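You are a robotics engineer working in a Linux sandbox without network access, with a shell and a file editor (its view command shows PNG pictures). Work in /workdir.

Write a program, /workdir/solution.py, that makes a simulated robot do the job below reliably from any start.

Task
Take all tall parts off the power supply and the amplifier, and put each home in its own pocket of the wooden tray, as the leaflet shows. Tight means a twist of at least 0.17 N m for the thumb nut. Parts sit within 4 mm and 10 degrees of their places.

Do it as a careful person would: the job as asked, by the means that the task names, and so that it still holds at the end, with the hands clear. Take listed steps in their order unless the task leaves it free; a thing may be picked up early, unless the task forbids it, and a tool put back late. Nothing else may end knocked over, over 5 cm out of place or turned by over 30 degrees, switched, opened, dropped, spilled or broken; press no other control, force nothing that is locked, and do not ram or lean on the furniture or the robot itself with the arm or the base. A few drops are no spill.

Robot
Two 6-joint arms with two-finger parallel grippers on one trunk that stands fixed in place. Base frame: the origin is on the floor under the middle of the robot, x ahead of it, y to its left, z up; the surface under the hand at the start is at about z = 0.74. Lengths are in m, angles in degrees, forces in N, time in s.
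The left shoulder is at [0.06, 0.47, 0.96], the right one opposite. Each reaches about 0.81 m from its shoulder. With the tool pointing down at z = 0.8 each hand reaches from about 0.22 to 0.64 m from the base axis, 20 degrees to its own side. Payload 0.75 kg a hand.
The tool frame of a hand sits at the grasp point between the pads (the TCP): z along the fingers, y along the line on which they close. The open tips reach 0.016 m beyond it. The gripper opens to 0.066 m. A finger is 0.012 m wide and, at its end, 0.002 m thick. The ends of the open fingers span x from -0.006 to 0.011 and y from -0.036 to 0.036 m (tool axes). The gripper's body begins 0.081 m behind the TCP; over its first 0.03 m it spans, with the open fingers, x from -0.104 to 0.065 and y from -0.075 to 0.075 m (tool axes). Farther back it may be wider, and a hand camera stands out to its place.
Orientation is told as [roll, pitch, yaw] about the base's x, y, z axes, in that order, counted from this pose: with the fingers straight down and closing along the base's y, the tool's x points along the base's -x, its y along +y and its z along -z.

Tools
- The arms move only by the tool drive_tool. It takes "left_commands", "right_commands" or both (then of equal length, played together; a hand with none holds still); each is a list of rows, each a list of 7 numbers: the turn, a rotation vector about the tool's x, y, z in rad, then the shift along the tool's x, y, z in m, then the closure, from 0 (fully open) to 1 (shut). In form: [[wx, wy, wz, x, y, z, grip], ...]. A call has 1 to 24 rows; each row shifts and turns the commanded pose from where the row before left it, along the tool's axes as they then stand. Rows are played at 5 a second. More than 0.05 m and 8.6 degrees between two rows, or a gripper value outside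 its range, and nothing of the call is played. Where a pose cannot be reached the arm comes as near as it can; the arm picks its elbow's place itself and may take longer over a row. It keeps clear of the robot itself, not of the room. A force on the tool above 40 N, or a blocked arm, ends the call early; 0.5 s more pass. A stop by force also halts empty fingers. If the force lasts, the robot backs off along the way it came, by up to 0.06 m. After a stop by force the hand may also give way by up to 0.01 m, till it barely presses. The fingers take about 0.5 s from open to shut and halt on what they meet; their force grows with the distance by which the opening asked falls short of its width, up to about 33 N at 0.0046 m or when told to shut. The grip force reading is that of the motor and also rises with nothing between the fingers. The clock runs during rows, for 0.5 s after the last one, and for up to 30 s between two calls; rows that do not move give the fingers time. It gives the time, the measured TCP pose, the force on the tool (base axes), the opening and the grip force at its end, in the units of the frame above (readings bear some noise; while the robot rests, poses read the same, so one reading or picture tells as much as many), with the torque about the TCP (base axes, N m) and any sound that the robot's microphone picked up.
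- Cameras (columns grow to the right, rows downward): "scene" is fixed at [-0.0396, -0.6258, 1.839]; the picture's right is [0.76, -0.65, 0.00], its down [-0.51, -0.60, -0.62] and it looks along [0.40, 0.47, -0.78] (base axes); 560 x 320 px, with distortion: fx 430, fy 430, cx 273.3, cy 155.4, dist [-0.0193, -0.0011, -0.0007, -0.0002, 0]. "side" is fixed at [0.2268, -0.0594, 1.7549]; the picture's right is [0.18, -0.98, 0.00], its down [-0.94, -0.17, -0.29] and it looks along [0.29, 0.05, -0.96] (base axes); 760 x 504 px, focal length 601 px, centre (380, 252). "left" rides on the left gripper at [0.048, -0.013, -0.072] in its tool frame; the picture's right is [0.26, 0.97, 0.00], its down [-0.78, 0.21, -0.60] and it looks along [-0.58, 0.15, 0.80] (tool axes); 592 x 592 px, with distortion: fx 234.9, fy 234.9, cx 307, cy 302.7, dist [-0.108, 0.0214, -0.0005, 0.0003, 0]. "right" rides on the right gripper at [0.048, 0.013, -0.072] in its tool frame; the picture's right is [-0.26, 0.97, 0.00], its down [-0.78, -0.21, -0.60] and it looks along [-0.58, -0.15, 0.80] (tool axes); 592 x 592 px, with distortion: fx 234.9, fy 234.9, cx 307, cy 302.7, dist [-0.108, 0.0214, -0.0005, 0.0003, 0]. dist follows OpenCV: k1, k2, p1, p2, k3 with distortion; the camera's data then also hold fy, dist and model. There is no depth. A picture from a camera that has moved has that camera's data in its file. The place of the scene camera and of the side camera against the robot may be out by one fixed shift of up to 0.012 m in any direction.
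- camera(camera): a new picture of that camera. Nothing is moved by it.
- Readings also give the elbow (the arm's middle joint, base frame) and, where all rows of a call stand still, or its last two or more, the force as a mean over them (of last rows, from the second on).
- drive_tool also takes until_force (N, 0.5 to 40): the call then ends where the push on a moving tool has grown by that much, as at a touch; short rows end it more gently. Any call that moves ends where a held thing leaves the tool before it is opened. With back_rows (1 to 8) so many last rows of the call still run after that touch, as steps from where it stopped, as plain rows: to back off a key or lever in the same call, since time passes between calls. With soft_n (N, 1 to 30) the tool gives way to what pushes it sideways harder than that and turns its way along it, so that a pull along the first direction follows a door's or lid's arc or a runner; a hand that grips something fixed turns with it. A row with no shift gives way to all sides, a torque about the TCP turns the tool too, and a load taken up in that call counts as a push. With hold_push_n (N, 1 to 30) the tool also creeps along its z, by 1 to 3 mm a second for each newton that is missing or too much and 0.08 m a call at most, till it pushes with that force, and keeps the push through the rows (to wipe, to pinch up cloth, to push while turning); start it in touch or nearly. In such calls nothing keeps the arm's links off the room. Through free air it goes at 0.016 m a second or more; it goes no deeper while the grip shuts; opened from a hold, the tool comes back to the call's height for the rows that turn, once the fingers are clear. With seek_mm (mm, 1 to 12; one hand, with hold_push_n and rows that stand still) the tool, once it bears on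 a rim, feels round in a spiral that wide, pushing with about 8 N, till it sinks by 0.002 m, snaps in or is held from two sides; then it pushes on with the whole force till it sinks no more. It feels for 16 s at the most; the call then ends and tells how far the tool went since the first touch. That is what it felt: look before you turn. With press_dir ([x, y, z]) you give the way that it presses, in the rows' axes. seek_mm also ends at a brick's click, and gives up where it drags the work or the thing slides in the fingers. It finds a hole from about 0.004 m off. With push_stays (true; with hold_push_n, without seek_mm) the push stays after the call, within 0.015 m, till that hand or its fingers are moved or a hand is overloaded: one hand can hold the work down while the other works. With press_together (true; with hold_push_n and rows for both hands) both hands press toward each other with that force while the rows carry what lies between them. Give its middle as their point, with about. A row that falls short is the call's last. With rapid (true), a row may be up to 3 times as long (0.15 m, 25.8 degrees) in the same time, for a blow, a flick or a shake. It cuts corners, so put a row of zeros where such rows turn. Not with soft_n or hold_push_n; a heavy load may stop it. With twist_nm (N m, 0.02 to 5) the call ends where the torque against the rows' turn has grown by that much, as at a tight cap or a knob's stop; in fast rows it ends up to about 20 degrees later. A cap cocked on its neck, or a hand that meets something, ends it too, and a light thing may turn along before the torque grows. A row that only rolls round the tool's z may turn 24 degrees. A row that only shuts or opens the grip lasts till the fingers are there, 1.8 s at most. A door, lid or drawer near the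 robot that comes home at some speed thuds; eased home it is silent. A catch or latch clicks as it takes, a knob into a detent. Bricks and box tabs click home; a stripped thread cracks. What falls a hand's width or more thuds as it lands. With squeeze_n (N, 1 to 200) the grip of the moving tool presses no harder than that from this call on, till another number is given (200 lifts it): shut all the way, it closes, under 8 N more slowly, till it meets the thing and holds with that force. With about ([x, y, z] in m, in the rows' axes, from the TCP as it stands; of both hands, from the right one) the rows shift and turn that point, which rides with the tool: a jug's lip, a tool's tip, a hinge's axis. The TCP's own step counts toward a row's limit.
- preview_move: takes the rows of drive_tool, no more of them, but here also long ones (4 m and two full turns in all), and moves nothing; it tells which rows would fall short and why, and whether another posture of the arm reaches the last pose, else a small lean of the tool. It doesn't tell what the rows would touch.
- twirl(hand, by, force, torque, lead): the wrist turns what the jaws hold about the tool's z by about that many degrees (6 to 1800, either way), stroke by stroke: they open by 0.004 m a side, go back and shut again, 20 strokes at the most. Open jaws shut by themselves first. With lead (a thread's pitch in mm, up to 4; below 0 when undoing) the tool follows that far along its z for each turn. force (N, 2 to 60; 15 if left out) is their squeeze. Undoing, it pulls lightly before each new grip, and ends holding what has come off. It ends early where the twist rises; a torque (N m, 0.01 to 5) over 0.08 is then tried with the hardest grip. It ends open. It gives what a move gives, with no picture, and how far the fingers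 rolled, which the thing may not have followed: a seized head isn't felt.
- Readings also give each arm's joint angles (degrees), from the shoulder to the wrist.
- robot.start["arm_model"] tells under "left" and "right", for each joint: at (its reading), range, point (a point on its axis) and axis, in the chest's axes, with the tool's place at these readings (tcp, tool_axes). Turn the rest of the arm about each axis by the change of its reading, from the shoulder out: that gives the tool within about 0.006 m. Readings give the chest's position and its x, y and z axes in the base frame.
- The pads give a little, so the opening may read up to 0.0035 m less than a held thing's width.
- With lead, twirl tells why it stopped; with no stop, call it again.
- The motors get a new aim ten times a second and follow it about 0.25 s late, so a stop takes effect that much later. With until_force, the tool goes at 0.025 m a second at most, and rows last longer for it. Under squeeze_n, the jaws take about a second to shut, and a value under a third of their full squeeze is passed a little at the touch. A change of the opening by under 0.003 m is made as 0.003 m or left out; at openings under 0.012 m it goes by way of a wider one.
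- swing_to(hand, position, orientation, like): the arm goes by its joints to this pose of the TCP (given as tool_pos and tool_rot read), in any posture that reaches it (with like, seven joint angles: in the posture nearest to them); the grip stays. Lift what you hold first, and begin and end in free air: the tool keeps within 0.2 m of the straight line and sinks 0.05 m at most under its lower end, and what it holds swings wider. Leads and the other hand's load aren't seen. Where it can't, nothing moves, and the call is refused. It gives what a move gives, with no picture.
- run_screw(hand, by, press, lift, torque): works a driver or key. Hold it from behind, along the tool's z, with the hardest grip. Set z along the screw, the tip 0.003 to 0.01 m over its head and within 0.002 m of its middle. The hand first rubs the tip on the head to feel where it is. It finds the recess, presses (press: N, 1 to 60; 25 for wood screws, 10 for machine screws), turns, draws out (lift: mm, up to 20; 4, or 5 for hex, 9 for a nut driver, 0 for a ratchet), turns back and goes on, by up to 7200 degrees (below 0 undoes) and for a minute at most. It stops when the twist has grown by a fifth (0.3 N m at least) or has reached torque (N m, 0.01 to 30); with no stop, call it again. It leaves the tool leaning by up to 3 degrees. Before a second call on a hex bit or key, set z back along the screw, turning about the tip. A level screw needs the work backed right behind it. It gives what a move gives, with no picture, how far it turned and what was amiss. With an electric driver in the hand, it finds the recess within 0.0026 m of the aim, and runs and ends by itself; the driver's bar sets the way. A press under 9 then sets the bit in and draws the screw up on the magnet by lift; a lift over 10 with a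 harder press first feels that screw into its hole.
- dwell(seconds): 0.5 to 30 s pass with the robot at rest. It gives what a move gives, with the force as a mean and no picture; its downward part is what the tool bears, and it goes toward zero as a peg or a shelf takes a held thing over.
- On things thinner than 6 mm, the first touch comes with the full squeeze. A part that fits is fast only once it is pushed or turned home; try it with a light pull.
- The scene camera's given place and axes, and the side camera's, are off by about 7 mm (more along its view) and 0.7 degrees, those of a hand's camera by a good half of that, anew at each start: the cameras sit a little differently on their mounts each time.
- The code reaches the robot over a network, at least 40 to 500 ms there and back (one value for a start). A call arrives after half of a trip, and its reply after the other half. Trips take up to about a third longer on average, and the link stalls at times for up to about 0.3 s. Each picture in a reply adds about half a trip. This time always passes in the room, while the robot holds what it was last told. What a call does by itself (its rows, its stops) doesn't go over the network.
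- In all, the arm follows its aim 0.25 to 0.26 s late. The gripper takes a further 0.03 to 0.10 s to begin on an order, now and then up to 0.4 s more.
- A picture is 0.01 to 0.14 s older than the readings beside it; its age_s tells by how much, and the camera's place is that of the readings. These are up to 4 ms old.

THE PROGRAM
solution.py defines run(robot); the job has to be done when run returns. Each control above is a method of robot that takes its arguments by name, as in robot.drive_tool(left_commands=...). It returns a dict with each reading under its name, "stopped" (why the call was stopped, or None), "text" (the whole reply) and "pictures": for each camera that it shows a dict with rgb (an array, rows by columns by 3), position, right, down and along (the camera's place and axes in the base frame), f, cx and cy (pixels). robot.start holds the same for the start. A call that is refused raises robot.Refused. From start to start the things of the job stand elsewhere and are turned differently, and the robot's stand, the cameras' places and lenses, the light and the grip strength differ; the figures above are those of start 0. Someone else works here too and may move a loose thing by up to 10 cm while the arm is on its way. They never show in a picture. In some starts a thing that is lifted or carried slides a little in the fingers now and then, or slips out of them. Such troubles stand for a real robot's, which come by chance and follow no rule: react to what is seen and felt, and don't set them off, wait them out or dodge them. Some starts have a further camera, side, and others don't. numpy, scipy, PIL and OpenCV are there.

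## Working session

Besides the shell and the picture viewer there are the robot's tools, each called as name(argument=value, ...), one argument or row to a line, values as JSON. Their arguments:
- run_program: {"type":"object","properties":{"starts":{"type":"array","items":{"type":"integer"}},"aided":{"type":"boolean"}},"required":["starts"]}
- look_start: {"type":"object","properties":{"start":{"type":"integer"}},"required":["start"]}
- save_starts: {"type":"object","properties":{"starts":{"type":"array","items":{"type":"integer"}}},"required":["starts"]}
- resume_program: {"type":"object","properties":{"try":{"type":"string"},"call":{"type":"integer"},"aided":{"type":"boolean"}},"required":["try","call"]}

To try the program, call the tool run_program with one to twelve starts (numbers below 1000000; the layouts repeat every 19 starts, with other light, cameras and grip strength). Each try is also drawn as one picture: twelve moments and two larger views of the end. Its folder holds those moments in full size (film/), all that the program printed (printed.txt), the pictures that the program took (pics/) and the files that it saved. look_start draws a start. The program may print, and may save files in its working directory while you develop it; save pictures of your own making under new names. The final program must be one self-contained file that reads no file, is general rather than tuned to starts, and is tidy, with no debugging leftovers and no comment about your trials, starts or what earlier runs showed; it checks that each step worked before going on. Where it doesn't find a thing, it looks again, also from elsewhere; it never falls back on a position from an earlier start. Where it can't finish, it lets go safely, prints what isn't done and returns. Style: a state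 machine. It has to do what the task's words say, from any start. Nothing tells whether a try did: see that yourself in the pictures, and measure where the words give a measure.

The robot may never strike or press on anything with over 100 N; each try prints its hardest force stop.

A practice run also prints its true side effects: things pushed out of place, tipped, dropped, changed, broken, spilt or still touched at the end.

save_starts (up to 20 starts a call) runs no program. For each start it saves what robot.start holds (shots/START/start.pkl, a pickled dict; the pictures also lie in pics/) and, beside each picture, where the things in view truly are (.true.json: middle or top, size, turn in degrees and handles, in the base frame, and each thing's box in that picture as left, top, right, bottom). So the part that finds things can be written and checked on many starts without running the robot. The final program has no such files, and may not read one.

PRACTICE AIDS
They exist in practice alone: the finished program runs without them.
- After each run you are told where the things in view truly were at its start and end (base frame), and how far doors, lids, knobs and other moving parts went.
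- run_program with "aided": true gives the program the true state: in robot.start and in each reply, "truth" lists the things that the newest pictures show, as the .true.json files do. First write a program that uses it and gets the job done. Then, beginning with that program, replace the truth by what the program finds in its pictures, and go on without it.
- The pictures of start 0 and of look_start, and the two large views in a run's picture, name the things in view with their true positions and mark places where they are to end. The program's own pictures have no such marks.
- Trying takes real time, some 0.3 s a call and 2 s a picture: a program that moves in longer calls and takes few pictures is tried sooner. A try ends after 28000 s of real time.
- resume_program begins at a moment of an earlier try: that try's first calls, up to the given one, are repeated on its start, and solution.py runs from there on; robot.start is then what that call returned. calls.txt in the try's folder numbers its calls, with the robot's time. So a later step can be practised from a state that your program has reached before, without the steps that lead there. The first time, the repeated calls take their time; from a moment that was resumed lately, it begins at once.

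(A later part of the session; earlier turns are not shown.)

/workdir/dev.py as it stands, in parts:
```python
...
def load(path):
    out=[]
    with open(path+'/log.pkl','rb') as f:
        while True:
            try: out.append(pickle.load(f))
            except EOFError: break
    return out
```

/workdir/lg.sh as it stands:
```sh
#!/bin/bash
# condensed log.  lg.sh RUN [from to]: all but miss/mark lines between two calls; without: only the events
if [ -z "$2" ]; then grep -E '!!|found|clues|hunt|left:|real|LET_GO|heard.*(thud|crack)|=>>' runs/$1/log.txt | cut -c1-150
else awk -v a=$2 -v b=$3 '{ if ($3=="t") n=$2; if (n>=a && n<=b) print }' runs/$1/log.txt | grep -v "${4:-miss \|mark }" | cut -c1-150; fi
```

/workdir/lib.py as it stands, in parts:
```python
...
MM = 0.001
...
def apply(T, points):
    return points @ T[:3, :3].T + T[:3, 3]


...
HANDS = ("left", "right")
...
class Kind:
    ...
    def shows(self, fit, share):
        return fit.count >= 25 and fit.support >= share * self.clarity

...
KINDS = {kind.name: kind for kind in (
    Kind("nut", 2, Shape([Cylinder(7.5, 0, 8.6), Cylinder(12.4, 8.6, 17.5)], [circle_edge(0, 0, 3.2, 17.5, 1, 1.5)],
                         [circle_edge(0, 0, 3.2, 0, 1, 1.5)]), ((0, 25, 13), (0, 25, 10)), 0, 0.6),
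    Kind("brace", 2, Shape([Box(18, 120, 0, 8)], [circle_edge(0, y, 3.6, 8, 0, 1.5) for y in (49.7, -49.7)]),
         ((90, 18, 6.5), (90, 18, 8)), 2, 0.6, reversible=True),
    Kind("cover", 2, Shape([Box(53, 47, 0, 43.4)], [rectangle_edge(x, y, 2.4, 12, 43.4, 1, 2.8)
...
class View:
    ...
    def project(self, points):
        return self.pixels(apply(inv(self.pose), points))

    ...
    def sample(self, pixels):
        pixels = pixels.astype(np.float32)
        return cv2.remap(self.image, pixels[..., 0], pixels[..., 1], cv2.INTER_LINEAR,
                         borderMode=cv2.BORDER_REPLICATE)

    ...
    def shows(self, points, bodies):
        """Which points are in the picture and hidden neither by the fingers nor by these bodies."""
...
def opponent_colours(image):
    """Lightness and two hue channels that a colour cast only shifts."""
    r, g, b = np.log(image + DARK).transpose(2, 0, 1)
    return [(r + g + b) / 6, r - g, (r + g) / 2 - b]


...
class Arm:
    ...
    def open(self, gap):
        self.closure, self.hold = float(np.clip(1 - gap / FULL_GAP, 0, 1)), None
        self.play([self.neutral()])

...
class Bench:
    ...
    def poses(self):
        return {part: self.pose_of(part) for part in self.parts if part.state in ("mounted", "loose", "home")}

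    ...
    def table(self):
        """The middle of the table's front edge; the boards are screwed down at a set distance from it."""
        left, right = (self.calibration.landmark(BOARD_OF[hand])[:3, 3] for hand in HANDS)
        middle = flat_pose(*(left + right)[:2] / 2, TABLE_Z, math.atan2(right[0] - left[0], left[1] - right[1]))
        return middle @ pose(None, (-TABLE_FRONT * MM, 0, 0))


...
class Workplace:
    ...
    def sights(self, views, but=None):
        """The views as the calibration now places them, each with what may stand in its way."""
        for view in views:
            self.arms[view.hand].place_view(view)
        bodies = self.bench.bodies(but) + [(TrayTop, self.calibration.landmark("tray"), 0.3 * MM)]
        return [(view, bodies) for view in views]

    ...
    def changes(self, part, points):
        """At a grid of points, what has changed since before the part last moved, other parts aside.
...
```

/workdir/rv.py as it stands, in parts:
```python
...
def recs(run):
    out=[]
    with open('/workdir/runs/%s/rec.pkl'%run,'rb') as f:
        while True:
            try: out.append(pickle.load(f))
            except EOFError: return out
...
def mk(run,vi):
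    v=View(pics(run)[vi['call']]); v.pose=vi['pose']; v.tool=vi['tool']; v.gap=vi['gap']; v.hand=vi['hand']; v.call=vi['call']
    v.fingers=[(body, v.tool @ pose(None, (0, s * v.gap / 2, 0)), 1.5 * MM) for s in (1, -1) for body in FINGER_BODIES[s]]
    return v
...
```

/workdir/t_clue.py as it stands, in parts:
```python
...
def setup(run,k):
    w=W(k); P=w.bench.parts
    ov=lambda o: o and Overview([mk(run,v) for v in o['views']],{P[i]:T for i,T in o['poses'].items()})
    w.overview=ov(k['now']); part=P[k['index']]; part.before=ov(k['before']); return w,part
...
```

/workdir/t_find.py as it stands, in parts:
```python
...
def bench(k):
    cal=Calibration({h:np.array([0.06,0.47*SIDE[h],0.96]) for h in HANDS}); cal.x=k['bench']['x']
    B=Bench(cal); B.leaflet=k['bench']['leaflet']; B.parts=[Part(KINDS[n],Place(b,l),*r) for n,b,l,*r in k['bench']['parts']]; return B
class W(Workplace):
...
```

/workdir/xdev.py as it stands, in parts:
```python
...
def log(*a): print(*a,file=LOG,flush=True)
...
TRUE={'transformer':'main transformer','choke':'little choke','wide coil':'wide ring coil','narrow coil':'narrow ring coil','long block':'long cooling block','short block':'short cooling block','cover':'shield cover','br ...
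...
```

```bash
cd /workdir; ./lg.sh 018_start71 | sed -n 1,200p | cut -c1-190
```

```text
    clues cover 1s [[0.65, 0.192], [0.607, 0.132], [0.724, 0.202], [0.807, -0.318]]
    hunt cover [51, 53, 55] 18s 0.58 888 [0.667, 0.177, 0.762] tilt 0 yaw 92 TRUE d [-1, 3, 1] tilt 0 yaw -89.0
  found cover [0.667, 0.177, 0.762] tilt 0 yaw 92 TRUE d [-1, 3, 1] tilt 0 yaw -89.0
  =>> 1s nut held left lean 0 cost 2.8  [0.36, 0.025, 0.749] tilt 0 yaw 30
  !! DROP nut 139
  !! carry nut 141 the nut left the left hand
    clues nut 0s [[0.476, 0.186], [0.554, 0.337], [0.517, -0.441], [0.54, -0.345]]
    hunt nut [148, 150, 153] 8s 0.57 244 [0.479, 0.186, 0.749] tilt 0 yaw -0
  found nut [0.479, 0.186, 0.749] tilt 0 yaw -0
  =>> 1s nut held left lean 0 cost 2.9  [0.36, 0.025, 0.749] tilt 0 yaw 30
  !! DROP nut 254
  !! carry nut 256 the nut left the left hand
    clues nut 0s [[0.425, 0.16], [0.449, 0.339], [0.514, 0.253], [0.67, 0.183]]
    hunt nut [263, 265, 268] 9s 0.43 345 [0.425, 0.159, 0.761] tilt 178 yaw -180
    hunt nut [270, 272, 275] 9s 0.21 219 [0.461, 0.354, 0.788] tilt 86 yaw 94
    hunt nut [277, 279, 282] 9s 0.32 262 [0.533, 0.26, 0.781] tilt 47 yaw 0
    hunt nut [284, 286, 288] 9s 0.18 229 [0.648, 0.163, 0.792] tilt 10 yaw -0
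    hunt nut [290, 292, 295] 9s 0.58 360 [0.425, 0.159, 0.761] tilt 180 yaw -180
  found nut [0.425, 0.159, 0.761] tilt 180 yaw -180
  !! doubted at release nut 318
    clues nut 0s [[0.549, -0.569], [0.425, 0.16], [0.505, -0.443], [0.38, 0.25]]
    hunt nut [323, 325, 328] 6s 0.49 293 [0.557, -0.57, 0.753] tilt 90 yaw 151
  found nut [0.557, -0.57, 0.753] tilt 90 yaw 151
  !! DROP brace 364
  !! carry brace 366 the brace left the left hand
    clues brace 0s [[0.409, 0.1], [0.455, 0.012], [0.537, 0.337], [0.537, -0.342]]
    hunt brace [373, 375, 378] 37s 0.55 708 [0.424, 0.075, 0.757] tilt 2 yaw 24 TRUE d [0, 2, 1] tilt 0 yaw -157.0
  found brace [0.424, 0.075, 0.757] tilt 2 yaw 24 TRUE d [0, 2, 1] tilt 0 yaw -157.0
  !! DROP cover 438
      heard thud 439
  !! carry cover 440 the cover left the left hand
    clues cover 0s [[0.518, -0.441], [0.451, 0.228], [0.536, -0.339], [0.65, 0.224]]
    hunt cover [448, 450, 453] 25s 0.22 755 [0.508, -0.435, 0.801] tilt 12 yaw 151 TRUE d [-162, -602, 40] tilt 0 yaw -86.0
    hunt cover [456, 458, 461] 25s 0.23 701 [0.476, 0.248, 0.787] tilt 4 yaw -176 TRUE d [-194, 81, 26] tilt 0 yaw -86.0
    hunt cover [464, 466, 469] 25s 0.26 626 [0.534, -0.365, 0.792] tilt 39 yaw 174 TRUE d [-136, -532, 31] tilt 0 yaw -86.0
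    hunt cover [472, 474, 476] 13s 0.22 537 [0.665, 0.186, 0.764] tilt 171 yaw -78 TRUE d [-5, 19, 3] tilt 0 yaw -86.0
    hunt cover [478, 480, 482] 21s 0.35 528 [0.659, 0.082, 0.815] tilt 139 yaw -94 TRUE d [-11, -85, 54] tilt 0 yaw -86.0
  found cover [0.659, 0.082, 0.815] tilt 139 yaw -94 TRUE d [-11, -85, 54] tilt 0 yaw -86.0
  !! grip cover 495 the fingers didn't close on the cover
    clues cover 0s [[0.526, -0.44], [0.36, 0.277], [0.446, 0.238], [0.542, -0.347]]
    hunt cover [503, 505, 508] 26s 0.23 730 [0.507, -0.439, 0.801] tilt 4 yaw 162 TRUE d [-163, -606, 40] tilt 0 yaw -86.0
    hunt cover [511, 513, 516] 22s 0.24 482 [0.336, 0.261, 0.77] tilt 94 yaw -90 TRUE d [-334, 94, 9] tilt 0 yaw -86.0
    hunt cover [518, 520, 523] 25s 0.29 786 [0.472, 0.251, 0.787] tilt 12 yaw -180 TRUE d [-198, 84, 26] tilt 0 yaw -86.0
    hunt cover [526, 528, 531] 25s 0.24 832 [0.542, -0.342, 0.8] tilt 3 yaw 90 TRUE d [-128, -509, 39] tilt 0 yaw -86.0
    hunt cover [534, 536, 538] 20s 0.34 603 [0.696, 0.092, 0.89] tilt 113 yaw 174 TRUE d [26, -75, 129] tilt 0 yaw -86.0
  found cover [0.696, 0.092, 0.89] tilt 113 yaw 174 TRUE d [26, -75, 129] tilt 0 yaw -86.0
  !! DROP narrow coil 551
  !! carry narrow coil 553 the narrow coil left the right hand
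    clues narrow coil 0s [[0.471, 0.01], [0.522, -0.441], [0.36, 0.245], [0.539, -0.345]]
    hunt narrow coil [560, 562, 564] 5s 0.59 172 [0.471, 0.011, 0.76] tilt 3 yaw 0 TRUE d [0, 3, 1] tilt 0 yaw -11.0
  found narrow coil [0.471, 0.011, 0.76] tilt 3 yaw 0 TRUE d [0, 3, 1] tilt 0 yaw -11.0
  !! DROP narrow coil 605
  !! carry narrow coil 607 the narrow coil left the right hand
    clues narrow coil 0s [[0.527, -0.441], [0.671, 0.179], [0.551, -0.334], [0.512, 0.246]]
    hunt narrow coil [614, 616, 619] 5s 0.37 157 [0.537, -0.426, 0.789] tilt 70 yaw -27 TRUE d [145, 23, 34] tilt 0 yaw -92.0
  found narrow coil [0.537, -0.426, 0.789] tilt 70 yaw -27 TRUE d [145, 23, 34] tilt 0 yaw -92.0
  !! grip narrow coil 630 the fingers didn't close on the narrow coil
    clues narrow coil 0s [[0.67, 0.178], [0.534, -0.441], [0.537, -0.335], [0.357, 0.301]]
    hunt narrow coil [637, 639, 641] 4s 0.26 150 [0.687, 0.149, 0.751] tilt 139 yaw -94 TRUE d [227, 117, -2] tilt 0 yaw -16.0
    hunt narrow coil [644, 646, 649] 5s 0.42 134 [0.556, -0.442, 0.76] tilt 106 yaw -114 TRUE d [164, 7, 5] tilt 0 yaw -92.0
  found narrow coil [0.556, -0.442, 0.76] tilt 74 yaw 66 TRUE d [164, 7, 5] tilt 0 yaw -92.0
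  !! grip narrow coil 659 the fingers didn't close on the narrow coil
    clues narrow coil 0s [[0.539, -0.438], [0.5, -0.426], [0.67, 0.175], [0.359, 0.311]]
    hunt narrow coil [667, 669, 672] 5s 0.46 134 [0.556, -0.443, 0.761] tilt 74 yaw 66 TRUE d [164, 6, 6] tilt 0 yaw -92.0
  found narrow coil [0.556, -0.443, 0.761] tilt 74 yaw 66 TRUE d [164, 6, 6] tilt 0 yaw -92.0
  !! grip narrow coil 683 the fingers didn't close on the narrow coil
    clues narrow coil 0s [[0.536, -0.437], [0.495, -0.431], [0.671, 0.178], [0.512, -0.47]]
    hunt narrow coil [691, 693, 696] 5s 0.41 131 [0.556, -0.443, 0.76] tilt 75 yaw 68 TRUE d [164, 6, 5] tilt 0 yaw -92.0
  found narrow coil [0.556, -0.443, 0.76] tilt 75 yaw 68 TRUE d [164, 6, 5] tilt 0 yaw -92.0
  !! grip narrow coil 706 the fingers didn't close on the narrow coil
    clues narrow coil 0s [[0.537, -0.438], [0.497, -0.432], [0.67, 0.179], [0.533, -0.342]]
    hunt narrow coil [714, 716, 719] 5s 0.42 136 [0.555, -0.439, 0.761] tilt 82 yaw 175 TRUE d [163, 10, 6] tilt 0 yaw -92.0
  found narrow coil [0.555, -0.439, 0.761] tilt 82 yaw 175 TRUE d [163, 10, 6] tilt 0 yaw -92.0
  !! grip narrow coil 733 the fingers didn't close on the narrow coil
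    clues narrow coil 0s [[0.542, -0.444], [0.67, 0.179], [0.357, 0.302], [0.512, 0.249]]
    hunt narrow coil [741, 743, 746] 5s 0.38 134 [0.554, -0.442, 0.761] tilt 92 yaw 179 TRUE d [162, 7, 6] tilt 0 yaw -92.0
  found narrow coil [0.554, -0.442, 0.761] tilt 88 yaw -1 TRUE d [162, 7, 6] tilt 0 yaw -92.0
  !! grip narrow coil 759 the fingers didn't close on the narrow coil
    clues narrow coil 0s [[0.507, -0.453], [0.67, 0.179], [0.513, 0.249], [0.357, 0.304]]
    hunt narrow coil [767, 769, 772] 4s 0.39 158 [0.523, -0.427, 0.788] tilt 120 yaw -137 TRUE d [131, 22, 33] tilt 0 yaw -92.0
  found narrow coil [0.523, -0.427, 0.788] tilt 60 yaw 43 TRUE d [131, 22, 33] tilt 0 yaw -92.0
  !! grip narrow coil 781 the fingers didn't close on the narrow coil
    clues narrow coil 0s [[0.505, -0.455], [0.67, 0.179], [0.357, 0.304], [0.513, 0.249]]
    hunt narrow coil [788, 790, 793] 5s 0.45 96 [0.51, -0.464, 0.763] tilt 97 yaw -92 TRUE d [118, -15, 8] tilt 0 yaw -92.0
  found narrow coil [0.51, -0.464, 0.763] tilt 83 yaw 88 TRUE d [118, -15, 8] tilt 0 yaw -92.0
  !! grip narrow coil 803 the fingers didn't close on the narrow coil
    clues narrow coil 0s [[0.506, -0.453], [0.67, 0.179], [0.513, 0.249], [0.357, 0.305]]
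    hunt narrow coil [810, 812, 815] 4s 0.45 93 [0.484, -0.438, 0.761] tilt 85 yaw 176 TRUE d [92, 11, 6] tilt 0 yaw -92.0
  found narrow coil [0.484, -0.438, 0.761] tilt 85 yaw 176 TRUE d [92, 11, 6] tilt 0 yaw -92.0
  !! DROP wide coil 828
  !! carry wide coil 830 the wide coil left the left hand
    clues wide coil 0s [[0.466, 0.204], [0.45, 0.25], [0.5, 0.238], [0.537, -0.441]]
    hunt wide coil [837, 839, 842] 5s 0.49 241 [0.467, 0.23, 0.757] tilt 4 yaw 0 TRUE d [-2, 2, 0] tilt 5 yaw -88.0
  found wide coil [0.467, 0.23, 0.757] tilt 4 yaw 0 TRUE d [-2, 2, 0] tilt 5 yaw -88.0
  !! doubted at release wide coil 865
    clues wide coil 0s [[0.469, 0.136], [0.458, 0.193], [0.434, 0.237], [0.484, 0.235]]
    hunt wide coil [870, 872, 875] 5s 0.46 258 [0.471, 0.135, 0.756] tilt 3 yaw -0 TRUE d [-1, 3, 1] tilt 0 yaw -94.0
  found wide coil [0.471, 0.135, 0.756] tilt 3 yaw -0 TRUE d [-1, 3, 1] tilt 0 yaw -94.0
  !! DROP choke 887
  !! carry choke 889 the choke left the left hand
    clues choke 0s [[0.538, 0.139], [0.506, 0.223], [0.562, 0.18], [0.359, 0.329]]
    hunt choke [896, 898, 900] 11s 0.56 427 [0.537, 0.141, 0.763] tilt 13 yaw 87 TRUE d [-2, 3, 1] tilt 14 yaw -93.0
  found choke [0.537, 0.141, 0.763] tilt 13 yaw -93 TRUE d [-2, 3, 1] tilt 14 yaw -93.0
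  !! DROP choke 936
  !! carry choke 938 the choke left the left hand
    clues choke 0s [[0.502, 0.108], [0.532, 0.144], [0.39, 0.251], [0.357, 0.293]]
    hunt choke [945, 948, 951] 13s 0.49 472 [0.502, 0.111, 0.766] tilt 1 yaw 87 TRUE d [-2, 3, 1] tilt 0 yaw -93.0
  found choke [0.502, 0.111, 0.766] tilt 1 yaw -93 TRUE d [-2, 3, 1] tilt 0 yaw -93.0
  !! DROP transformer 989
  !! carry transformer 991 the transformer left the left hand
    clues transformer 0s [[0.359, 0.286], [0.357, 0.352], [0.524, -0.434], [0.835, -0.333]]
    hunt transformer [998, 1000, 1003] 8s 0.24 553 [0.373, 0.31, 0.764] tilt 93 yaw 89 TRUE d [-87, -23, -1] tilt 0 yaw -85.0
    hunt transformer [1005, 1007, 1010] 8s 0.19 621 [0.372, 0.326, 0.764] tilt 1 yaw 90 TRUE d [-88, -7, -1] tilt 0 yaw -85.0
    hunt transformer [1013, 1015, 1018] 13s 0.33 519 [0.527, -0.422, 0.781] tilt 67 yaw 54 TRUE d [67, -755, 16] tilt 0 yaw -85.0
    hunt transformer [1021, 1023, 1025] 8s 0.23 570 [0.823, -0.301, 0.767] tilt 118 yaw 45 TRUE d [363, -634, 2] tilt 0 yaw -85.0
    hunt transformer [1028, 1030, 1033] 7s 0.60 604 [0.458, 0.336, 0.764] tilt 0 yaw -85 TRUE d [-2, 3, -1] tilt 0 yaw -85.0
  found transformer [0.458, 0.336, 0.764] tilt 180 yaw -85 TRUE d [-2, 3, -1] tilt 0 yaw -85.0
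  !! doubted at release transformer 1081
    clues transformer 0s [[0.533, 0.132], [0.557, 0.183], [0.556, 0.455], [0.482, 0.156]]
    hunt transformer [1086, 1088, 1090] 11s 0.56 569 [0.53, 0.132, 0.764] tilt 0 yaw -95 TRUE d [-2, 3, 1] tilt 180 yaw -95.0
  found transformer [0.53, 0.132, 0.764] tilt 180 yaw -95 TRUE d [-2, 3, 1] tilt 180 yaw -95.0
  !! doubted at release transformer 1115
    clues transformer 0s [[0.551, 0.51], [0.553, 0.171], [0.526, 0.121], [0.494, 0.168]]
    hunt transformer [1120, 1122, 1125] 6s 0.43 569 [0.555, 0.511, 0.759] tilt 90 yaw -68 TRUE d [-3, 3, -1] tilt 90 yaw 90.0
    hunt transformer [1128, 1130, 1132] 11s 0.22 572 [0.526, 0.141, 0.769] tilt 102 yaw -45 TRUE d [-32, -367, 9] tilt 90 yaw 90.0
    hunt transformer [1134, 1136, 1138] 12s 0.22 569 [0.526, 0.129, 0.767] tilt 100 yaw 64 TRUE d [-32, -379, 7] tilt 90 yaw 90.0
    hunt transformer [1140, 1142, 1145] 12s 0.28 587 [0.466, 0.148, 0.78] tilt 6 yaw 174 TRUE d [-92, -360, 20] tilt 90 yaw 90.0
    hunt transformer [1147, 1149, 1152] 5s 0.42 573 [0.555, 0.511, 0.76] tilt 90 yaw -55 TRUE d [-3, 3, 0] tilt 90 yaw 90.0
  found transformer [0.555, 0.511, 0.759] tilt 90 yaw -68 TRUE d [-3, 3, -1] tilt 90 yaw 90.0
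  !! DROP short block 1186
  !! carry short block 1188 the short block left the right hand
    clues short block 0s [[0.424, -0.275], [0.52, 0.126], [0.359, 0.296], [0.359, 0.251]]
    hunt short block [1195, 1197, 1200] 14s 0.68 250 [0.433, -0.28, 0.751] tilt 0 yaw 84 TRUE d [1, 2, -1] tilt 0 yaw -95.0
  found short block [0.433, -0.28, 0.751] tilt 0 yaw 84 TRUE d [1, 2, -1] tilt 0 yaw -95.0
  !! DROP slim capacitor 1237
  !! carry slim capacitor 1239 the slim capacitor left the right hand
    clues slim capacitor 0s [[0.478, -0.329], [0.671, 0.176], [0.458, 0.118], [0.511, 0.024]]
    hunt slim capacitor [1246, 1248, 1251] 6s 0.48 132 [0.475, -0.326, 0.759] tilt 177 yaw -180 TRUE d [1, 2, 0] tilt 180 yaw -113.0
  found slim capacitor [0.475, -0.326, 0.759] tilt 177 yaw -180 TRUE d [1, 2, 0] tilt 180 yaw -113.0
  !! missed slim capacitor 1294
  !! missed slim capacitor 1302
  !! missed slim capacitor 1310
  !! missed slim capacitor 1316
  !! missed slim capacitor 1324
  =>> 1s slim capacitor held right lean 47 cost 5.1  [0.36, -0.002, 0.751] tilt 0 yaw 90
  !! missed slim capacitor 1329
  !! DROP long block 1397
  !! carry long block 1399 the long block left the right hand
    clues long block 0s [[0.54, -0.345], [0.521, 0.125], [0.362, -0.364], [0.454, 0.135]]
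    hunt long block [1406, 1408, 1411] 43s 0.50 160 [0.536, -0.355, 0.765] tilt 170 yaw -90 TRUE d [20, -14, 1] tilt 0 yaw -90.0
  found long block [0.536, -0.355, 0.765] tilt 170 yaw -90 TRUE d [20, -14, 1] tilt 0 yaw -90.0
  !! doubted at reach long block 1416
    clues long block 0s [[0.517, 0.128], [0.539, -0.343], [0.513, 0.025], [0.452, 0.126]]
    hunt long block [1421, 1424, 1426] 50s 0.27 220 [0.495, 0.138, 0.77] tilt 175 yaw -1 TRUE d [-21, 479, 6] tilt 0 yaw -90.0
    hunt long block [1429, 1431, 1434] 41s 0.47 177 [0.537, -0.362, 0.766] tilt 171 yaw -89 TRUE d [21, -21, 2] tilt 0 yaw -90.0
    hunt long block [1437, 1439, 1442] 51s 0.35 217 [0.481, 0.056, 0.769] tilt 175 yaw -94 TRUE d [-35, 397, 5] tilt 0 yaw -90.0
    hunt long block [1444, 1446, 1449] 43s 0.34 216 [0.46, 0.148, 0.77] tilt 102 yaw -59 TRUE d [-56, 489, 6] tilt 0 yaw -90.0
    hunt long block [1452, 1454, 1457] 46s 0.48 193 [0.503, -0.351, 0.781] tilt 88 yaw -90 TRUE d [-13, -10, 17] tilt 0 yaw -90.0
  found long block [0.503, -0.351, 0.781] tilt 88 yaw -90 TRUE d [-13, -10, 17] tilt 0 yaw -90.0
  !! pull long block 1470 stopped in row 5 (right hand): the held thing left the tool; the commanded pose is now the measured one
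    clues long block 0s [[0.515, 0.131], [0.67, 0.17], [0.531, -0.439], [0.357, 0.305]]
    hunt long block [1479, 1482, 1485] 49s 0.36 189 [0.502, 0.126, 0.78] tilt 92 yaw -5 TRUE d [-14, 467, 16] tilt 0 yaw -90.0
    hunt long block [1487, 1489, 1491] 34s 0.33 156 [0.665, 0.141, 0.811] tilt 156 yaw -154 TRUE d [149, 482, 47] tilt 0 yaw -90.0
    hunt long block [1494, 1496, 1499] 38s 0.44 534 [0.531, -0.447, 0.765] tilt 2 yaw 91 TRUE d [19, 3, 1] tilt 0 yaw -88.0
    hunt long block [1502, 1504, 1507] 32s 0.31 161 [0.39, 0.299, 0.762] tilt 180 yaw -180 TRUE d [-126, 640, -2] tilt 0 yaw -90.0
    hunt long block [1510, 1512, 1515] 45s 0.44 234 [0.489, -0.351, 0.79] tilt 153 yaw -174 TRUE d [-27, -10, 26] tilt 0 yaw -90.0
  found long block [0.531, -0.447, 0.765] tilt 2 yaw 91 TRUE d [19, 3, 1] tilt 0 yaw -88.0
  =>> 0s long block held right lean -9 cost 0.1  home
  =>> 0s long block held right lean -1 cost 0.0  home
  =>> 0s long block held right lean 0 cost 0.0  home
  !! missed long block 1540
  !! DROP long block 1561
  !! carry long block 1563 the long block left the right hand
    clues long block 0s [[0.489, -0.282], [0.553, -0.285], [0.516, -0.34], [0.454, 0.126]]
    hunt long block [1570, 1572, 1575] 40s 0.63 490 [0.518, -0.289, 0.757] tilt 1 yaw 88 TRUE d [2, 3, 0] tilt 0 yaw -92.0
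  found long block [0.518, -0.289, 0.757] tilt 1 yaw 88 TRUE d [2, 3, 0] tilt 0 yaw -92.0
  !! DROP fat capacitor 1609
  !! carry fat capacitor 1611 the fat capacitor left the right hand
    clues fat capacitor 0s [[0.517, 0.129], [0.454, 0.12], [0.475, -0.138], [0.52, 0.021]]
    hunt fat capacitor [1618, 1621, 1624] 10s 0.34 196 [0.514, 0.138, 0.778] tilt 96 yaw 69 TRUE d [-16, 533, 13] tilt 0 yaw -90.0
    hunt fat capacitor [1626, 1628, 1631] 10s 0.30 225 [0.452, 0.126, 0.767] tilt 124 yaw -178 TRUE d [-24, 521, 1] tilt 0 yaw -90.0
    hunt fat capacitor [1634, 1636, 1639] 9s 0.37 249 [0.47, -0.158, 0.785] tilt 94 yaw 179 TRUE d [-6, 237, 19] tilt 0 yaw -90.0
    hunt fat capacitor [1642, 1644, 1647] 9s 0.25 203 [0.524, 0.015, 0.771] tilt 140 yaw -172 TRUE d [-6, 410, 6] tilt 0 yaw -90.0
    hunt fat capacitor [1650, 1652, 1655] 7s 0.62 355 [0.478, -0.393, 0.766] tilt 1 yaw -90 TRUE d [2, 2, 0] tilt 0 yaw -90.0
  found fat capacitor [0.478, -0.393, 0.766] tilt 1 yaw -90 TRUE d [2, 2, 0] tilt 0 yaw -90.0
  !! grip narrow coil 1689 the fingers didn't close on the narrow coil
    clues narrow coil 1s [[0.527, -0.369], [0.422, 0.235], [0.493, 0.105], [0.67, 0.179]]
    hunt narrow coil [1696, 1698, 1701] 5s 0.41 138 [0.55, -0.377, 0.761] tilt 114 yaw -52 TRUE d [158, 72, 6] tilt 0 yaw -92.0
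  found narrow coil [0.55, -0.377, 0.761] tilt 66 yaw 128 TRUE d [158, 72, 6] tilt 0 yaw -92.0
  !! DROP fat capacitor 1713
  !! carry fat capacitor 1715 the fat capacitor left the right hand
    clues fat capacitor 0s [[0.515, 0.132], [0.455, 0.123], [0.505, -0.159], [0.362, -0.346]]
    hunt fat capacitor [1722, 1725, 1728] 9s 0.32 233 [0.486, 0.141, 0.764] tilt 117 yaw -150 TRUE d [-21, 356, 0] tilt 0 yaw -80.0
    hunt fat capacitor [1730, 1732, 1735] 9s 0.30 227 [0.474, 0.122, 0.766] tilt 134 yaw 119 TRUE d [-33, 337, 2] tilt 0 yaw -80.0
    hunt fat capacitor [1738, 1740, 1743] 9s 0.39 263 [0.478, -0.16, 0.792] tilt 90 yaw 176 TRUE d [-29, 55, 28] tilt 0 yaw -80.0
    hunt fat capacitor [1745, 1747, 1750] 7s 0.31 272 [0.353, -0.361, 0.753] tilt 89 yaw -174 TRUE d [-177, 37, -12] tilt 0 yaw -90.0
    hunt fat capacitor [1752, 1754, 1757] 8s 0.67 344 [0.532, -0.395, 0.764] tilt 1 yaw 0 TRUE d [2, 3, -1] tilt 0 yaw -90.0
  found fat capacitor [0.532, -0.395, 0.764] tilt 1 yaw 0 TRUE d [2, 3, -1] tilt 0 yaw -90.0
  left: [('narrow coil', 'lost'), ('long block', 'lost'), ('cover', 'lost')]
    clues cover 1s [[0.446, -0.164], [0.521, -0.165], [0.473, -0.419], [0.44, 0.288]]
```

```bash
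cd /workdir; cat t_clue.py dev.py rv.py lg.sh build.py
```

```text
from t_find import *
def setup(run,k):
    w=W(k); P=w.bench.parts
    ov=lambda o: o and Overview([mk(run,v) for v in o['views']],{P[i]:T for i,T in o['poses'].items()})
    w.overview=ov(k['now']); part=P[k['index']]; part.before=ov(k['before']); return w,part
def picture(w,part,true=None):
    got={}; ch=w.changes
    def spy(part,points): got['p']=points; got['c']=ch(part,points); return got['c']
    w.changes=spy; cl=w.clues(part); del w.changes; pts=got['p']; ims=[]
    a,b=[(v.sample(v.project(pts)),ground_colours(v,[],pts)[1]) for v in w.overview.views]
    left=(a[1]&((pts[...,1]>0)|~b[1]))[...,None]; im=bright(np.where(left,a[0],b[0]*b[1][...,None]))*.7
    im[...,0]+=got['c']*200; im[...,2]+=got['c']*200; im=np.ascontiguousarray(np.clip(im,0,255).astype(np.uint8).transpose(1,0,2)[::-1,::-1])
    def px(p): i,j=np.unravel_index(np.linalg.norm((pts-p)[...,:2],axis=-1).argmin(),pts.shape[:2]); return int(pts.shape[0]-i),int(pts.shape[1]-j)
    for n,p in enumerate(cl): cv2.circle(im,px(p),16,(0,255,0),1); cv2.putText(im,str(n),(px(p)[0]+16,px(p)[1]),0,.6,(0,255,0),2)
    cv2.putText(im,part.kind.name,(3,16),0,.6,(255,255,0),1); return cv2.resize(im,None,fx=.8,fy=.8,interpolation=cv2.INTER_AREA)
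if __name__=='__main__':
    ims=[]
    for a in sys.argv[1:]:
        run,*which=a.split(':'); ks=[k for w,k in recs(run) if w=='clues']
        for i in (map(int,which[0].split(',')) if which else [0]): ims.append(picture(*setup(run,ks[i])))
    geo.save('rv',geo.grid(ims,2))
"""dev helpers: logging proxy for the robot"""
import pickle, numpy as np, time
class Logged:
    def __init__(s, robot, log=print):
        s._r=robot; s.start=robot.start; s.Refused=robot.Refused; s._f=open('log.pkl','wb'); s.n=0; s.t=0; s.log=log; s.truth=[]; s.open_last=None
        pickle.dump(('start',{},robot.start,''),s._f); s._f.flush()
    def __getattr__(s,name):
        f=getattr(s._r,name)
        def g(**kw):
            if s.open_last and name=='drive_tool':
                rows=kw.get('left_commands') or kw['right_commands']
                if not np.any(np.array(rows[-1][:6])>1e-9):
                    for row in rows[-s.open_last[0]:]: row[6]=s.open_last[1]
                    s.open_last=None
            try: r=f(**kw)
            except s.Refused as e:
                pickle.dump((name,kw,{'refused':str(e)},s.n),s._f); s._f.flush(); raise
            s.n+=1; s.t=r.get('t',s.t)
            if name=='camera' and r.get('truth'):
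                th=r['truth']; s.truth=th['things'] if isinstance(th,dict) and 'things' in th else th
            if r.get('heard'): s.log('      heard',r['heard'],s.n)
            pickle.dump((name,kw,r,s.n),s._f); s._f.flush(); return r
        return g
def load(path):
    out=[]
    with open(path+'/log.pkl','rb') as f:
        while True:
            try: out.append(pickle.load(f))
            except EOFError: break
    return out
"""view records of a run"""
from show import *
import sys
from dev import load
def recs(run):
    out=[]
    with open('/workdir/runs/%s/rec.pkl'%run,'rb') as f:
        while True:
            try: out.append(pickle.load(f))
            except EOFError: return out
_P={}
def pics(run):
    if run not in _P:
        d={}
        with open('/workdir/runs/%s/log.pkl'%run,'rb') as f:
            while True:
                try: c,kw,r,n=pickle.load(f)
                except EOFError: break
                if c=='camera': d[n]=r['pictures'][kw['camera']]
        _P.clear(); _P[run]=d
    return _P[run]
def mk(run,vi):
    v=View(pics(run)[vi['call']]); v.pose=vi['pose']; v.tool=vi['tool']; v.gap=vi['gap']; v.hand=vi['hand']; v.call=vi['call']
    v.fingers=[(body, v.tool @ pose(None, (0, s * v.gap / 2, 0)), 1.5 * MM) for s in (1, -1) for body in FINGER_BODIES[s]]
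    return v
def tile(v,kind,T,ext=None,n=330,label='',guess=None,bodies=[]):
    ext=ext or max(0.028,np.linalg.norm(np.ptp(kind.corners,axis=0))*0.6)
    im,pr=virt(v,T,kind.middle,ext,n); im=bright(im)
    if guess is not None: dots(im,pr(apply(guess,v.visible(kind.shape,guess,bodies).at)),(255,0,255),0.8)
    dots(im,pr(apply(T,v.visible(kind.shape,T,bodies).at)),(0,255,0),0.9)
    cv2.putText(im,label,(3,14),0,0.45,(255,255,0),1,cv2.LINE_AA); return im
def tiles(run,calls,guess=False):
    ims=[]; R=recs(run)
    for c in calls:
        best=None
        for w,k in R:
            vs=[k['view']] if w=='held' else k['views']
            for vi in vs:
                if vi['call']==c and k['fit'] is not None and (best is None or w=='hunt' or (best[0]!='hunt' and k.get('support',0)>best[1].get('support',0))): best=w,k,vi
        if best is None: print('none',c); continue
        w,k,vi=best; v=mk(run,vi)
        g=(v.tool@inv(k['grasp']) if w=='held' else k.get('guess')) if guess else None
        ims.append(tile(v,KINDS[k['kind']],k['fit'],label='%d %s %.2f'%(c,w,k.get('support',0)),guess=g))
    return ims
if __name__=='__main__':
    a=sys.argv[2:]; g='g' in a; raw='raw' in a; a=[int(x) for x in a if x.isdigit()]
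    if raw: geo.save('rv',geo.grid([bright(pics(sys.argv[1])[c]['rgb']) for c in a],min(len(a),3)))
    else: geo.save('rv',geo.grid(tiles(sys.argv[1],a,g),min(len(a),4)))
#!/bin/bash
# condensed log.  lg.sh RUN [from to]: all but miss/mark lines between two calls; without: only the events
if [ -z "$2" ]; then grep -E '!!|found|clues|hunt|left:|real|LET_GO|heard.*(thud|crack)|=>>' runs/$1/log.txt | cut -c1-150
else awk -v a=$2 -v b=$3 '{ if ($3=="t") n=$2; if (n>=a && n<=b) print }' runs/$1/log.txt | grep -v "${4:-miss \|mark }" | cut -c1-150; fi
import glob,sys
def text(): return ''.join(open(f).read() for f in sorted(glob.glob('/workdir/src/*.py')))
if __name__=='__main__':
    s=text(); open('/workdir/lib.py','w').write(s)
    a=sys.argv[1:]
    if a:
        if a[0]!='final':
            s+='\n\n'+open('/workdir/xdev.py').read()
            if a[0]!='dev': s=s.replace('RESUME=None','RESUME=(%r,%s)'%(a[0],a[1]))
            for f in a:
                if f.endswith('.py'): s+='\n\n'+open(f).read()
        open('/workdir/solution.py','w').write(s)
```

```bash
cd /workdir; python3 build.py; python3 t_clue.py 018_start71:5,8,20,29,32,38 2>&1 | tail -3; cat t_find.py | head -40
```

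```text
from rv import *
import time,os
TRUE={'transformer':'main transformer','choke':'little choke','wide coil':'wide ring coil','narrow coil':'narrow ring coil','long block':'long cooling block','short block':'short cooling block','cover':'shield cover','brace':'steel brace'}
def collect(runs):
    """one case per search: the first hunt; and the later hunts (mostly without the part in reach)"""
    out=[]
    for run in runs:
        P=pics(run); last=None
        for w,k in recs(run):
            if w!='hunt' or k['reach']>.2: continue
            k['run']=run; k['pics']=[P[v['call']] for v in k['views']]
            known=[]; B=bench(k)
            kind=KINDS[k['kind']]
            known=[apply(B.pose_of(p),kind.middle) for i,p in enumerate(B.parts) if p.kind is kind and i!=k['index'] and p.state!='lost']
            th=[t for t in k['truth'] if t['name']==TRUE.get(k['kind'],k['kind']) and all(np.linalg.norm(c-t['centre'])>.008 for c in known)]
            k['true']=th[0] if th else None; del k['truth']
            out.append(k)
    return out
def bench(k):
    cal=Calibration({h:np.array([0.06,0.47*SIDE[h],0.96]) for h in HANDS}); cal.x=k['bench']['x']
    B=Bench(cal); B.leaflet=k['bench']['leaflet']; B.parts=[Part(KINDS[n],Place(b,l),*r) for n,b,l,*r in k['bench']['parts']]; return B
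class W(Workplace):
    def __init__(s,k): s.bench=bench(k); s.calibration=s.bench.calibration
    def sights(s,views,but=None):
        bodies=s.bench.bodies(but)+[(TrayTop,s.calibration.landmark('tray'),.3*MM)]
        return [(v,bodies) for v in views]
def views_of(k):
    out=[]
    for pic,vi in zip(k['pics'],k['views']):
        v=View(pic); v.pose=vi['pose']; v.tool=vi['tool']; v.gap=vi['gap']; v.hand=vi['hand']; v.call=vi['call']
        v.fingers=[(body, v.tool @ pose(None, (0, s * v.gap / 2, 0)), 1.5 * MM) for s in (1, -1) for body in FINGER_BODIES[s]]; out.append(v)
    return out
def cases():
    return [pickle.load(open('cases/'+f,'rb')) for f in sorted(os.listdir('cases'))]
def case(name): return pickle.load(open('cases/%s.pkl'%name,'rb'))
if __name__=='__main__':
    os.makedirs('cases',exist_ok=True); n=m=0
    for run in sys.argv[1:]:
      for k in collect([run]):
        near=k['true'] and np.linalg.norm((k['true']['centre']-k['middle'])[:2])<.12
```

View /workdir/v/rv.png

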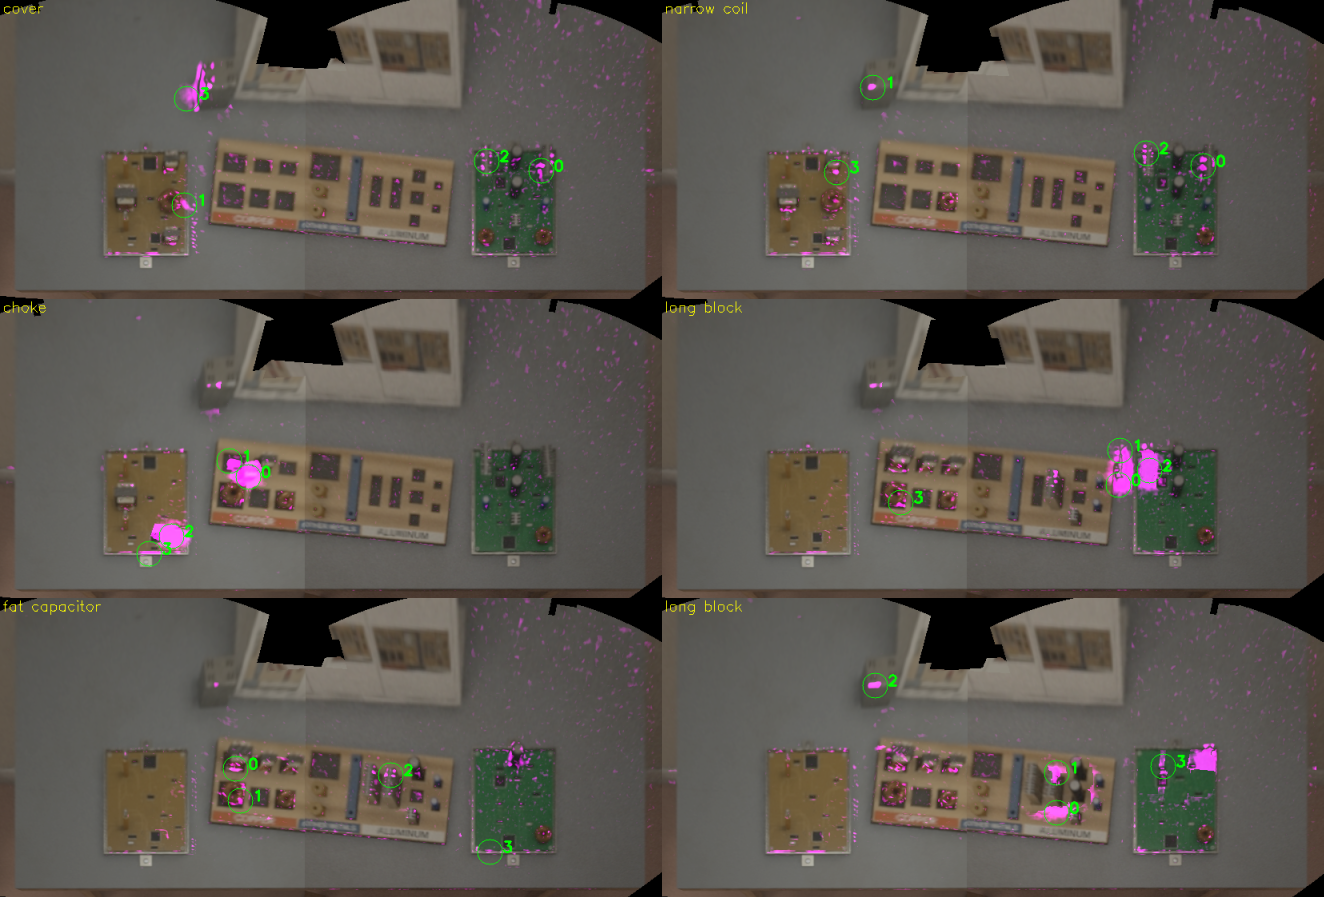

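```bash
cd /workdir; cat > t_cred.py <<'E'
from t_clue import *
import lib
def chroma(w,part,views,T):
    kind=part.kind; pts=apply(T,kind.middle+(kind.cloud-kind.middle)*(0.75 if 'coil' not in kind.name else 0.8)); out=[]
    for v,bodies in w.sights(views,part):
        sh=v.shows(pts,bodies)
        if sh.sum()<4: continue
        c=np.concatenate(opponent_colours(v.sample(v.project(pts[None,sh]))))
        g=np.array([np.median(x) for x in opponent_colours(v.image[::8,::8])])
        out.append(c.T-g*(1,0,0))
    return np.median(np.concatenate(out),0) if out else np.zeros(3)
def diff2(a,b,shown):
    b, near = b - np.median((b - a)[shown], 0).astype(np.float32), np.ones((3, 3))
    rng=[(cv2.erode(x,near),cv2.dilate(x,near)) for x in (a,b)]
    outside=np.max([np.maximum(x-hi,lo-x) for x,(lo,hi) in zip((b,a),rng)],(0,3))
    busy=np.minimum(*[(hi-lo).max(2) for lo,hi in rng])
    return np.clip((outside-0.03-0.25*busy)/0.12,0,1)*shown
for run in sys.argv[1:]:
    for what,k in recs(run):
        if what=='clues':
            w,part=setup(run,k); kind=part.kind; pitch=1.5*MM
            xs, ys = np.arange(0, 0.56, pitch) - 0.02, np.arange(-0.62, 0.62, pitch)
            points = apply(w.bench.table(), np.stack(np.meshgrid(xs, ys, [0.016]), -1)[:, :, 0]); S=[]
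            for d in (differences,diff2):
                old=lib.differences; lib.differences=d; S.append(cv2.GaussianBlur(w.changes(part, points), (0, 0), min(0.5 * kind.radius, 0.014) / pitch)); lib.differences=old
            former=part.before and part.before.poses.get(part)
        if what=='hunt' and k['fit'] is not None:
            m=apply(k['fit'],kind.middle); near=np.linalg.norm((points-m)[...,:2],axis=-1)<.008
            th=[t for t in k['truth'] if t['name']==TRUE.get(kind.name,kind.name)]
            d=min([np.linalg.norm(m-t['centre']) for t in th] or [-1])
            if k['support']<.55*kind.clarity: continue
            print('%-15s %4d %s sup %.2f s %.2f %.2f former %3.0f'%(kind.name,k['views'][0]['call'],'? ' if d<0 else 'T ' if d<.008 else ' F',k['support'],*[s[near].max() for s in S],-1 if former is None else 1e3*np.linalg.norm(m-apply(former,kind.middle))),np.round(chroma(w,part,[mk(run,v) for v in k['views']],k['fit']),2))
E
python3 t_cred.py 018_start71 | sort
```

```text
brace            373 T  sup 0.55 s 1.50 1.42 former 265 [ 0.03 -0.12 -0.16]
choke            896 T  sup 0.56 s 1.65 1.54 former 112 [-0.16  0.08  0.17]
choke            945 T  sup 0.49 s 1.68 1.57 former 180 [-0.08  0.07  0.18]
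cover             51 T  sup 0.58 s 0.78 0.77 former  -1 [-0.05  0.05  0.15]
cover            478  F sup 0.35 s 0.00 0.00 former 109 [0.1  0.12 0.26]
cover            534  F sup 0.34 s 0.00 0.00 former 157 [0.24 0.05 0.13]
cover           1842  F sup 0.32 s 0.00 0.00 former 183 [0.02 0.08 0.15]
fat capacitor   1618  F sup 0.34 s 0.22 0.14 former 532 [0.08 0.17 0.38]
fat capacitor   1634  F sup 0.37 s 0.10 0.05 former 236 [-0.13  0.15  0.28]
fat capacitor   1650 T  sup 0.62 s 0.06 0.02 former   2 [-0.32  0.02  0.09]
fat capacitor   1738  F sup 0.39 s 0.06 0.03 former 240 [-0.11  0.14  0.25]
fat capacitor   1752 T  sup 0.67 s 0.28 0.12 former   2 [-0.28  0.04  0.09]
long block      1406  F sup 0.50 s 0.16 0.08 former  93 [-0.23 -0.27  0.15]
long block      1429  F sup 0.47 s 0.11 0.06 former  87 [-0.22 -0.28  0.15]
long block      1437  F sup 0.35 s 0.01 0.00 former 504 [0.08 0.2  0.44]
long block      1444  F sup 0.34 s 0.05 0.02 former 598 [-0.11  0.2   0.43]
long block      1452  F sup 0.48 s 0.08 0.04 former  98 [-0.09 -0.03  0.11]
long block      1479  F sup 0.36 s 0.16 0.08 former 477 [0.03 0.18 0.39]
long block      1494  F sup 0.44 s 0.15 0.09 former 102 [-0.16 -0.02  0.15]
long block      1510  F sup 0.44 s 0.05 0.01 former  16 [-0.12 -0.21  0.15]
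long block      1570 T  sup 0.63 s 0.70 0.65 former  50 [-0.08  0.08  0.14]
long block      1861  F sup 0.50 s 0.50 0.42 former 307 [0.12 0.17 0.31]
long block      1886  F sup 0.46 s 0.59 0.49 former 302 [0.08 0.18 0.34]
long block      1893  F sup 0.45 s 0.35 0.31 former 276 [0.09 0.21 0.41]
long block      1900  F sup 0.52 s 0.14 0.10 former  73 [-0.2  -0.43  0.19]
long block      1924  F sup 0.42 s 0.57 0.48 former 306 [0.08 0.19 0.34]
long block      1931  F sup 0.37 s 0.26 0.22 former 286 [-0.08  0.12  0.21]
long block      1939  F sup 0.33 s 0.15 0.12 former 629 [0.01 0.05 0.16]
long block      1945  F sup 0.38 s 0.04 0.02 former 761 [0.01 0.02 0.08]
long block      1953  F sup 0.45 s 0.13 0.09 former  77 [-0.14 -0.46  0.18]
long block      1978  F sup 0.39 s 0.50 0.42 former 308 [0.11 0.17 0.31]
long block      1985  F sup 0.45 s 0.26 0.23 former 263 [0.07 0.2  0.38]
long block      2000  F sup 0.42 s 0.15 0.11 former  90 [-0.19 -0.47  0.18]
narrow coil      560 T  sup 0.59 s 1.94 1.91 former 359 [-0.17  0.41  0.63]
narrow coil      614  F sup 0.37 s 0.25 0.17 former 149 [-0.22 -0.16  0.16]
narrow coil      637  F sup 0.26 s 0.06 0.05 former 665 [0.03 0.05 0.17]
narrow coil      644  F sup 0.42 s 0.19 0.13 former 163 [-0.09 -0.14  0.15]
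narrow coil      667  F sup 0.46 s 0.70 0.64 former 163 [-0.08 -0.16  0.15]
narrow coil      691  F sup 0.41 s 0.66 0.55 former 163 [-0.1  -0.15  0.14]
narrow coil      714  F sup 0.42 s 0.74 0.66 former 162 [-0.09 -0.2   0.15]
narrow coil      741  F sup 0.38 s 0.56 0.42 former 161 [-0.09 -0.28  0.15]
narrow coil      767  F sup 0.39 s 0.25 0.18 former 135 [-0.19 -0.23  0.16]
narrow coil      788  F sup 0.45 s 0.58 0.46 former 118 [-0.29 -0.12  0.14]
narrow coil      810  F sup 0.45 s 0.20 0.12 former  91 [-0.05 -0.17  0.12]
narrow coil     1696  F sup 0.41 s 0.21 0.14 former 171 [-0.28 -0.41  0.17]
narrow coil     1851  F sup 0.43 s 0.89 0.85 former 291 [-0.13  0.12  0.22]
nut              148 ?  sup 0.57 s 1.87 1.84 former 162 [0.07 0.2  0.59]
nut              263 ?  sup 0.43 s 1.73 1.60 former 182 [0.01 0.24 0.59]
nut              290 ?  sup 0.58 s 1.73 1.60 former 182 [0.28 0.2  0.57]
nut              323 ?  sup 0.49 s 0.94 0.94 former 741 [0.01 0.25 0.59]
short block     1195 T  sup 0.68 s 0.95 0.89 former 115 [-0.07  0.07  0.13]
slim capacitor  1246 T  sup 0.48 s 0.85 0.81 former 124 [-0.22 -0.24 -0.49]
transformer     1013  F sup 0.33 s 0.08 0.04 former 761 [-0.26 -0.3   0.15]
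transformer     1028 T  sup 0.60 s 0.05 0.02 former   1 [-0.14  0.07  0.17]
transformer     1086 T  sup 0.56 s 1.68 1.58 former 335 [-0.09  0.07  0.18]
transformer     1120 T  sup 0.43 s 0.95 0.95 former 380 [-0.23  0.08  0.16]
transformer     1147 T  sup 0.42 s 0.95 0.95 former 380 [-0.22  0.08  0.15]
wide coil        837 T  sup 0.49 s 1.73 1.64 former  24 [-0.2   0.42  0.59]
wide coil        870 T  sup 0.46 s 1.87 1.83 former  95 [-0.21  0.42  0.62]
```

```bash
cd /workdir; ls runs | tail -22 | tr '\n' ' '; cat > t_tint.py <<'E'
from t_find import *
import collections
def hue(px): return np.concatenate(opponent_colours(px)[1:]).T
def tint(w,part,views,T,white):
    kind=part.kind; pts=apply(T,kind.middle+(kind.cloud-kind.middle)*0.8); out=[]
    for v,bodies in w.sights(views,part):
        sh=v.shows(pts,bodies)
        if sh.sum()>=4: out.append(hue(v.sample(v.project(pts[None,sh])))-white[v.hand])
    return np.median(np.concatenate(out),0) if out else None
S=collections.defaultdict(list)
for run in sys.argv[1:]:
    st=pickle.load(open('runs/%s/log.pkl'%run,'rb'))[2]
    white={h:np.median(hue(st['pictures'][h]['rgb'][::4,::4].reshape(1,-1,3).astype(np.float32)),0) for h in HANDS}
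    print(run,{h:np.round(x,2).tolist() for h,x in white.items()})
    for what,k in recs(run):
        if what=='fit' and k['support']>.8*KINDS[k['kind']].clarity and not k['free'] and k['state'] in('reach','release','inspect'):
            w=W(k); part=w.bench.parts[k['index']]
            t=tint(w,part,[mk(run,v) for v in k['views']],k['fit'],white)
            if t is not None: S[k['kind'],k['state']=='inspect'].append(t)
for k in sorted(S): a=np.array(S[k]); print(k,len(a),np.round(np.percentile(a[:,0],[2,15,50,85,98]),2),np.round(np.percentile(a[:,1],[2,15,50,85,98]),2))
E
python3 t_tint.py $(ls runs | grep -E '^01[2-8]' | while read r; do [ -f runs/$r/rec.pkl ] && echo $r; done)
```

```text
010_start0 011_start0 012_start1 012_start3 013_start1 014_start3 015_start21 015_start28 016_start40 016_start42 016_start43 016_start44 016_start46 016_start48 017_start60 017_start61 017_start67 017_start68 017_start71 017_start72 018_start67 018_start71 012_start1 {'left': [0.07999999821186066, 0.12999999523162842], 'right': [0.11999999731779099, 0.2199999988079071]}Traceback (most recent call last):
  File "/workdir/t_tint.py", line 16, in <module>
    if what=='fit' and k['support']>.8*KINDS[k['kind']].clarity and not k['free'] and k['state'] in('reach','release','inspect'):
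                                                                        ~^^^^^^^^
KeyError: 'free'
```

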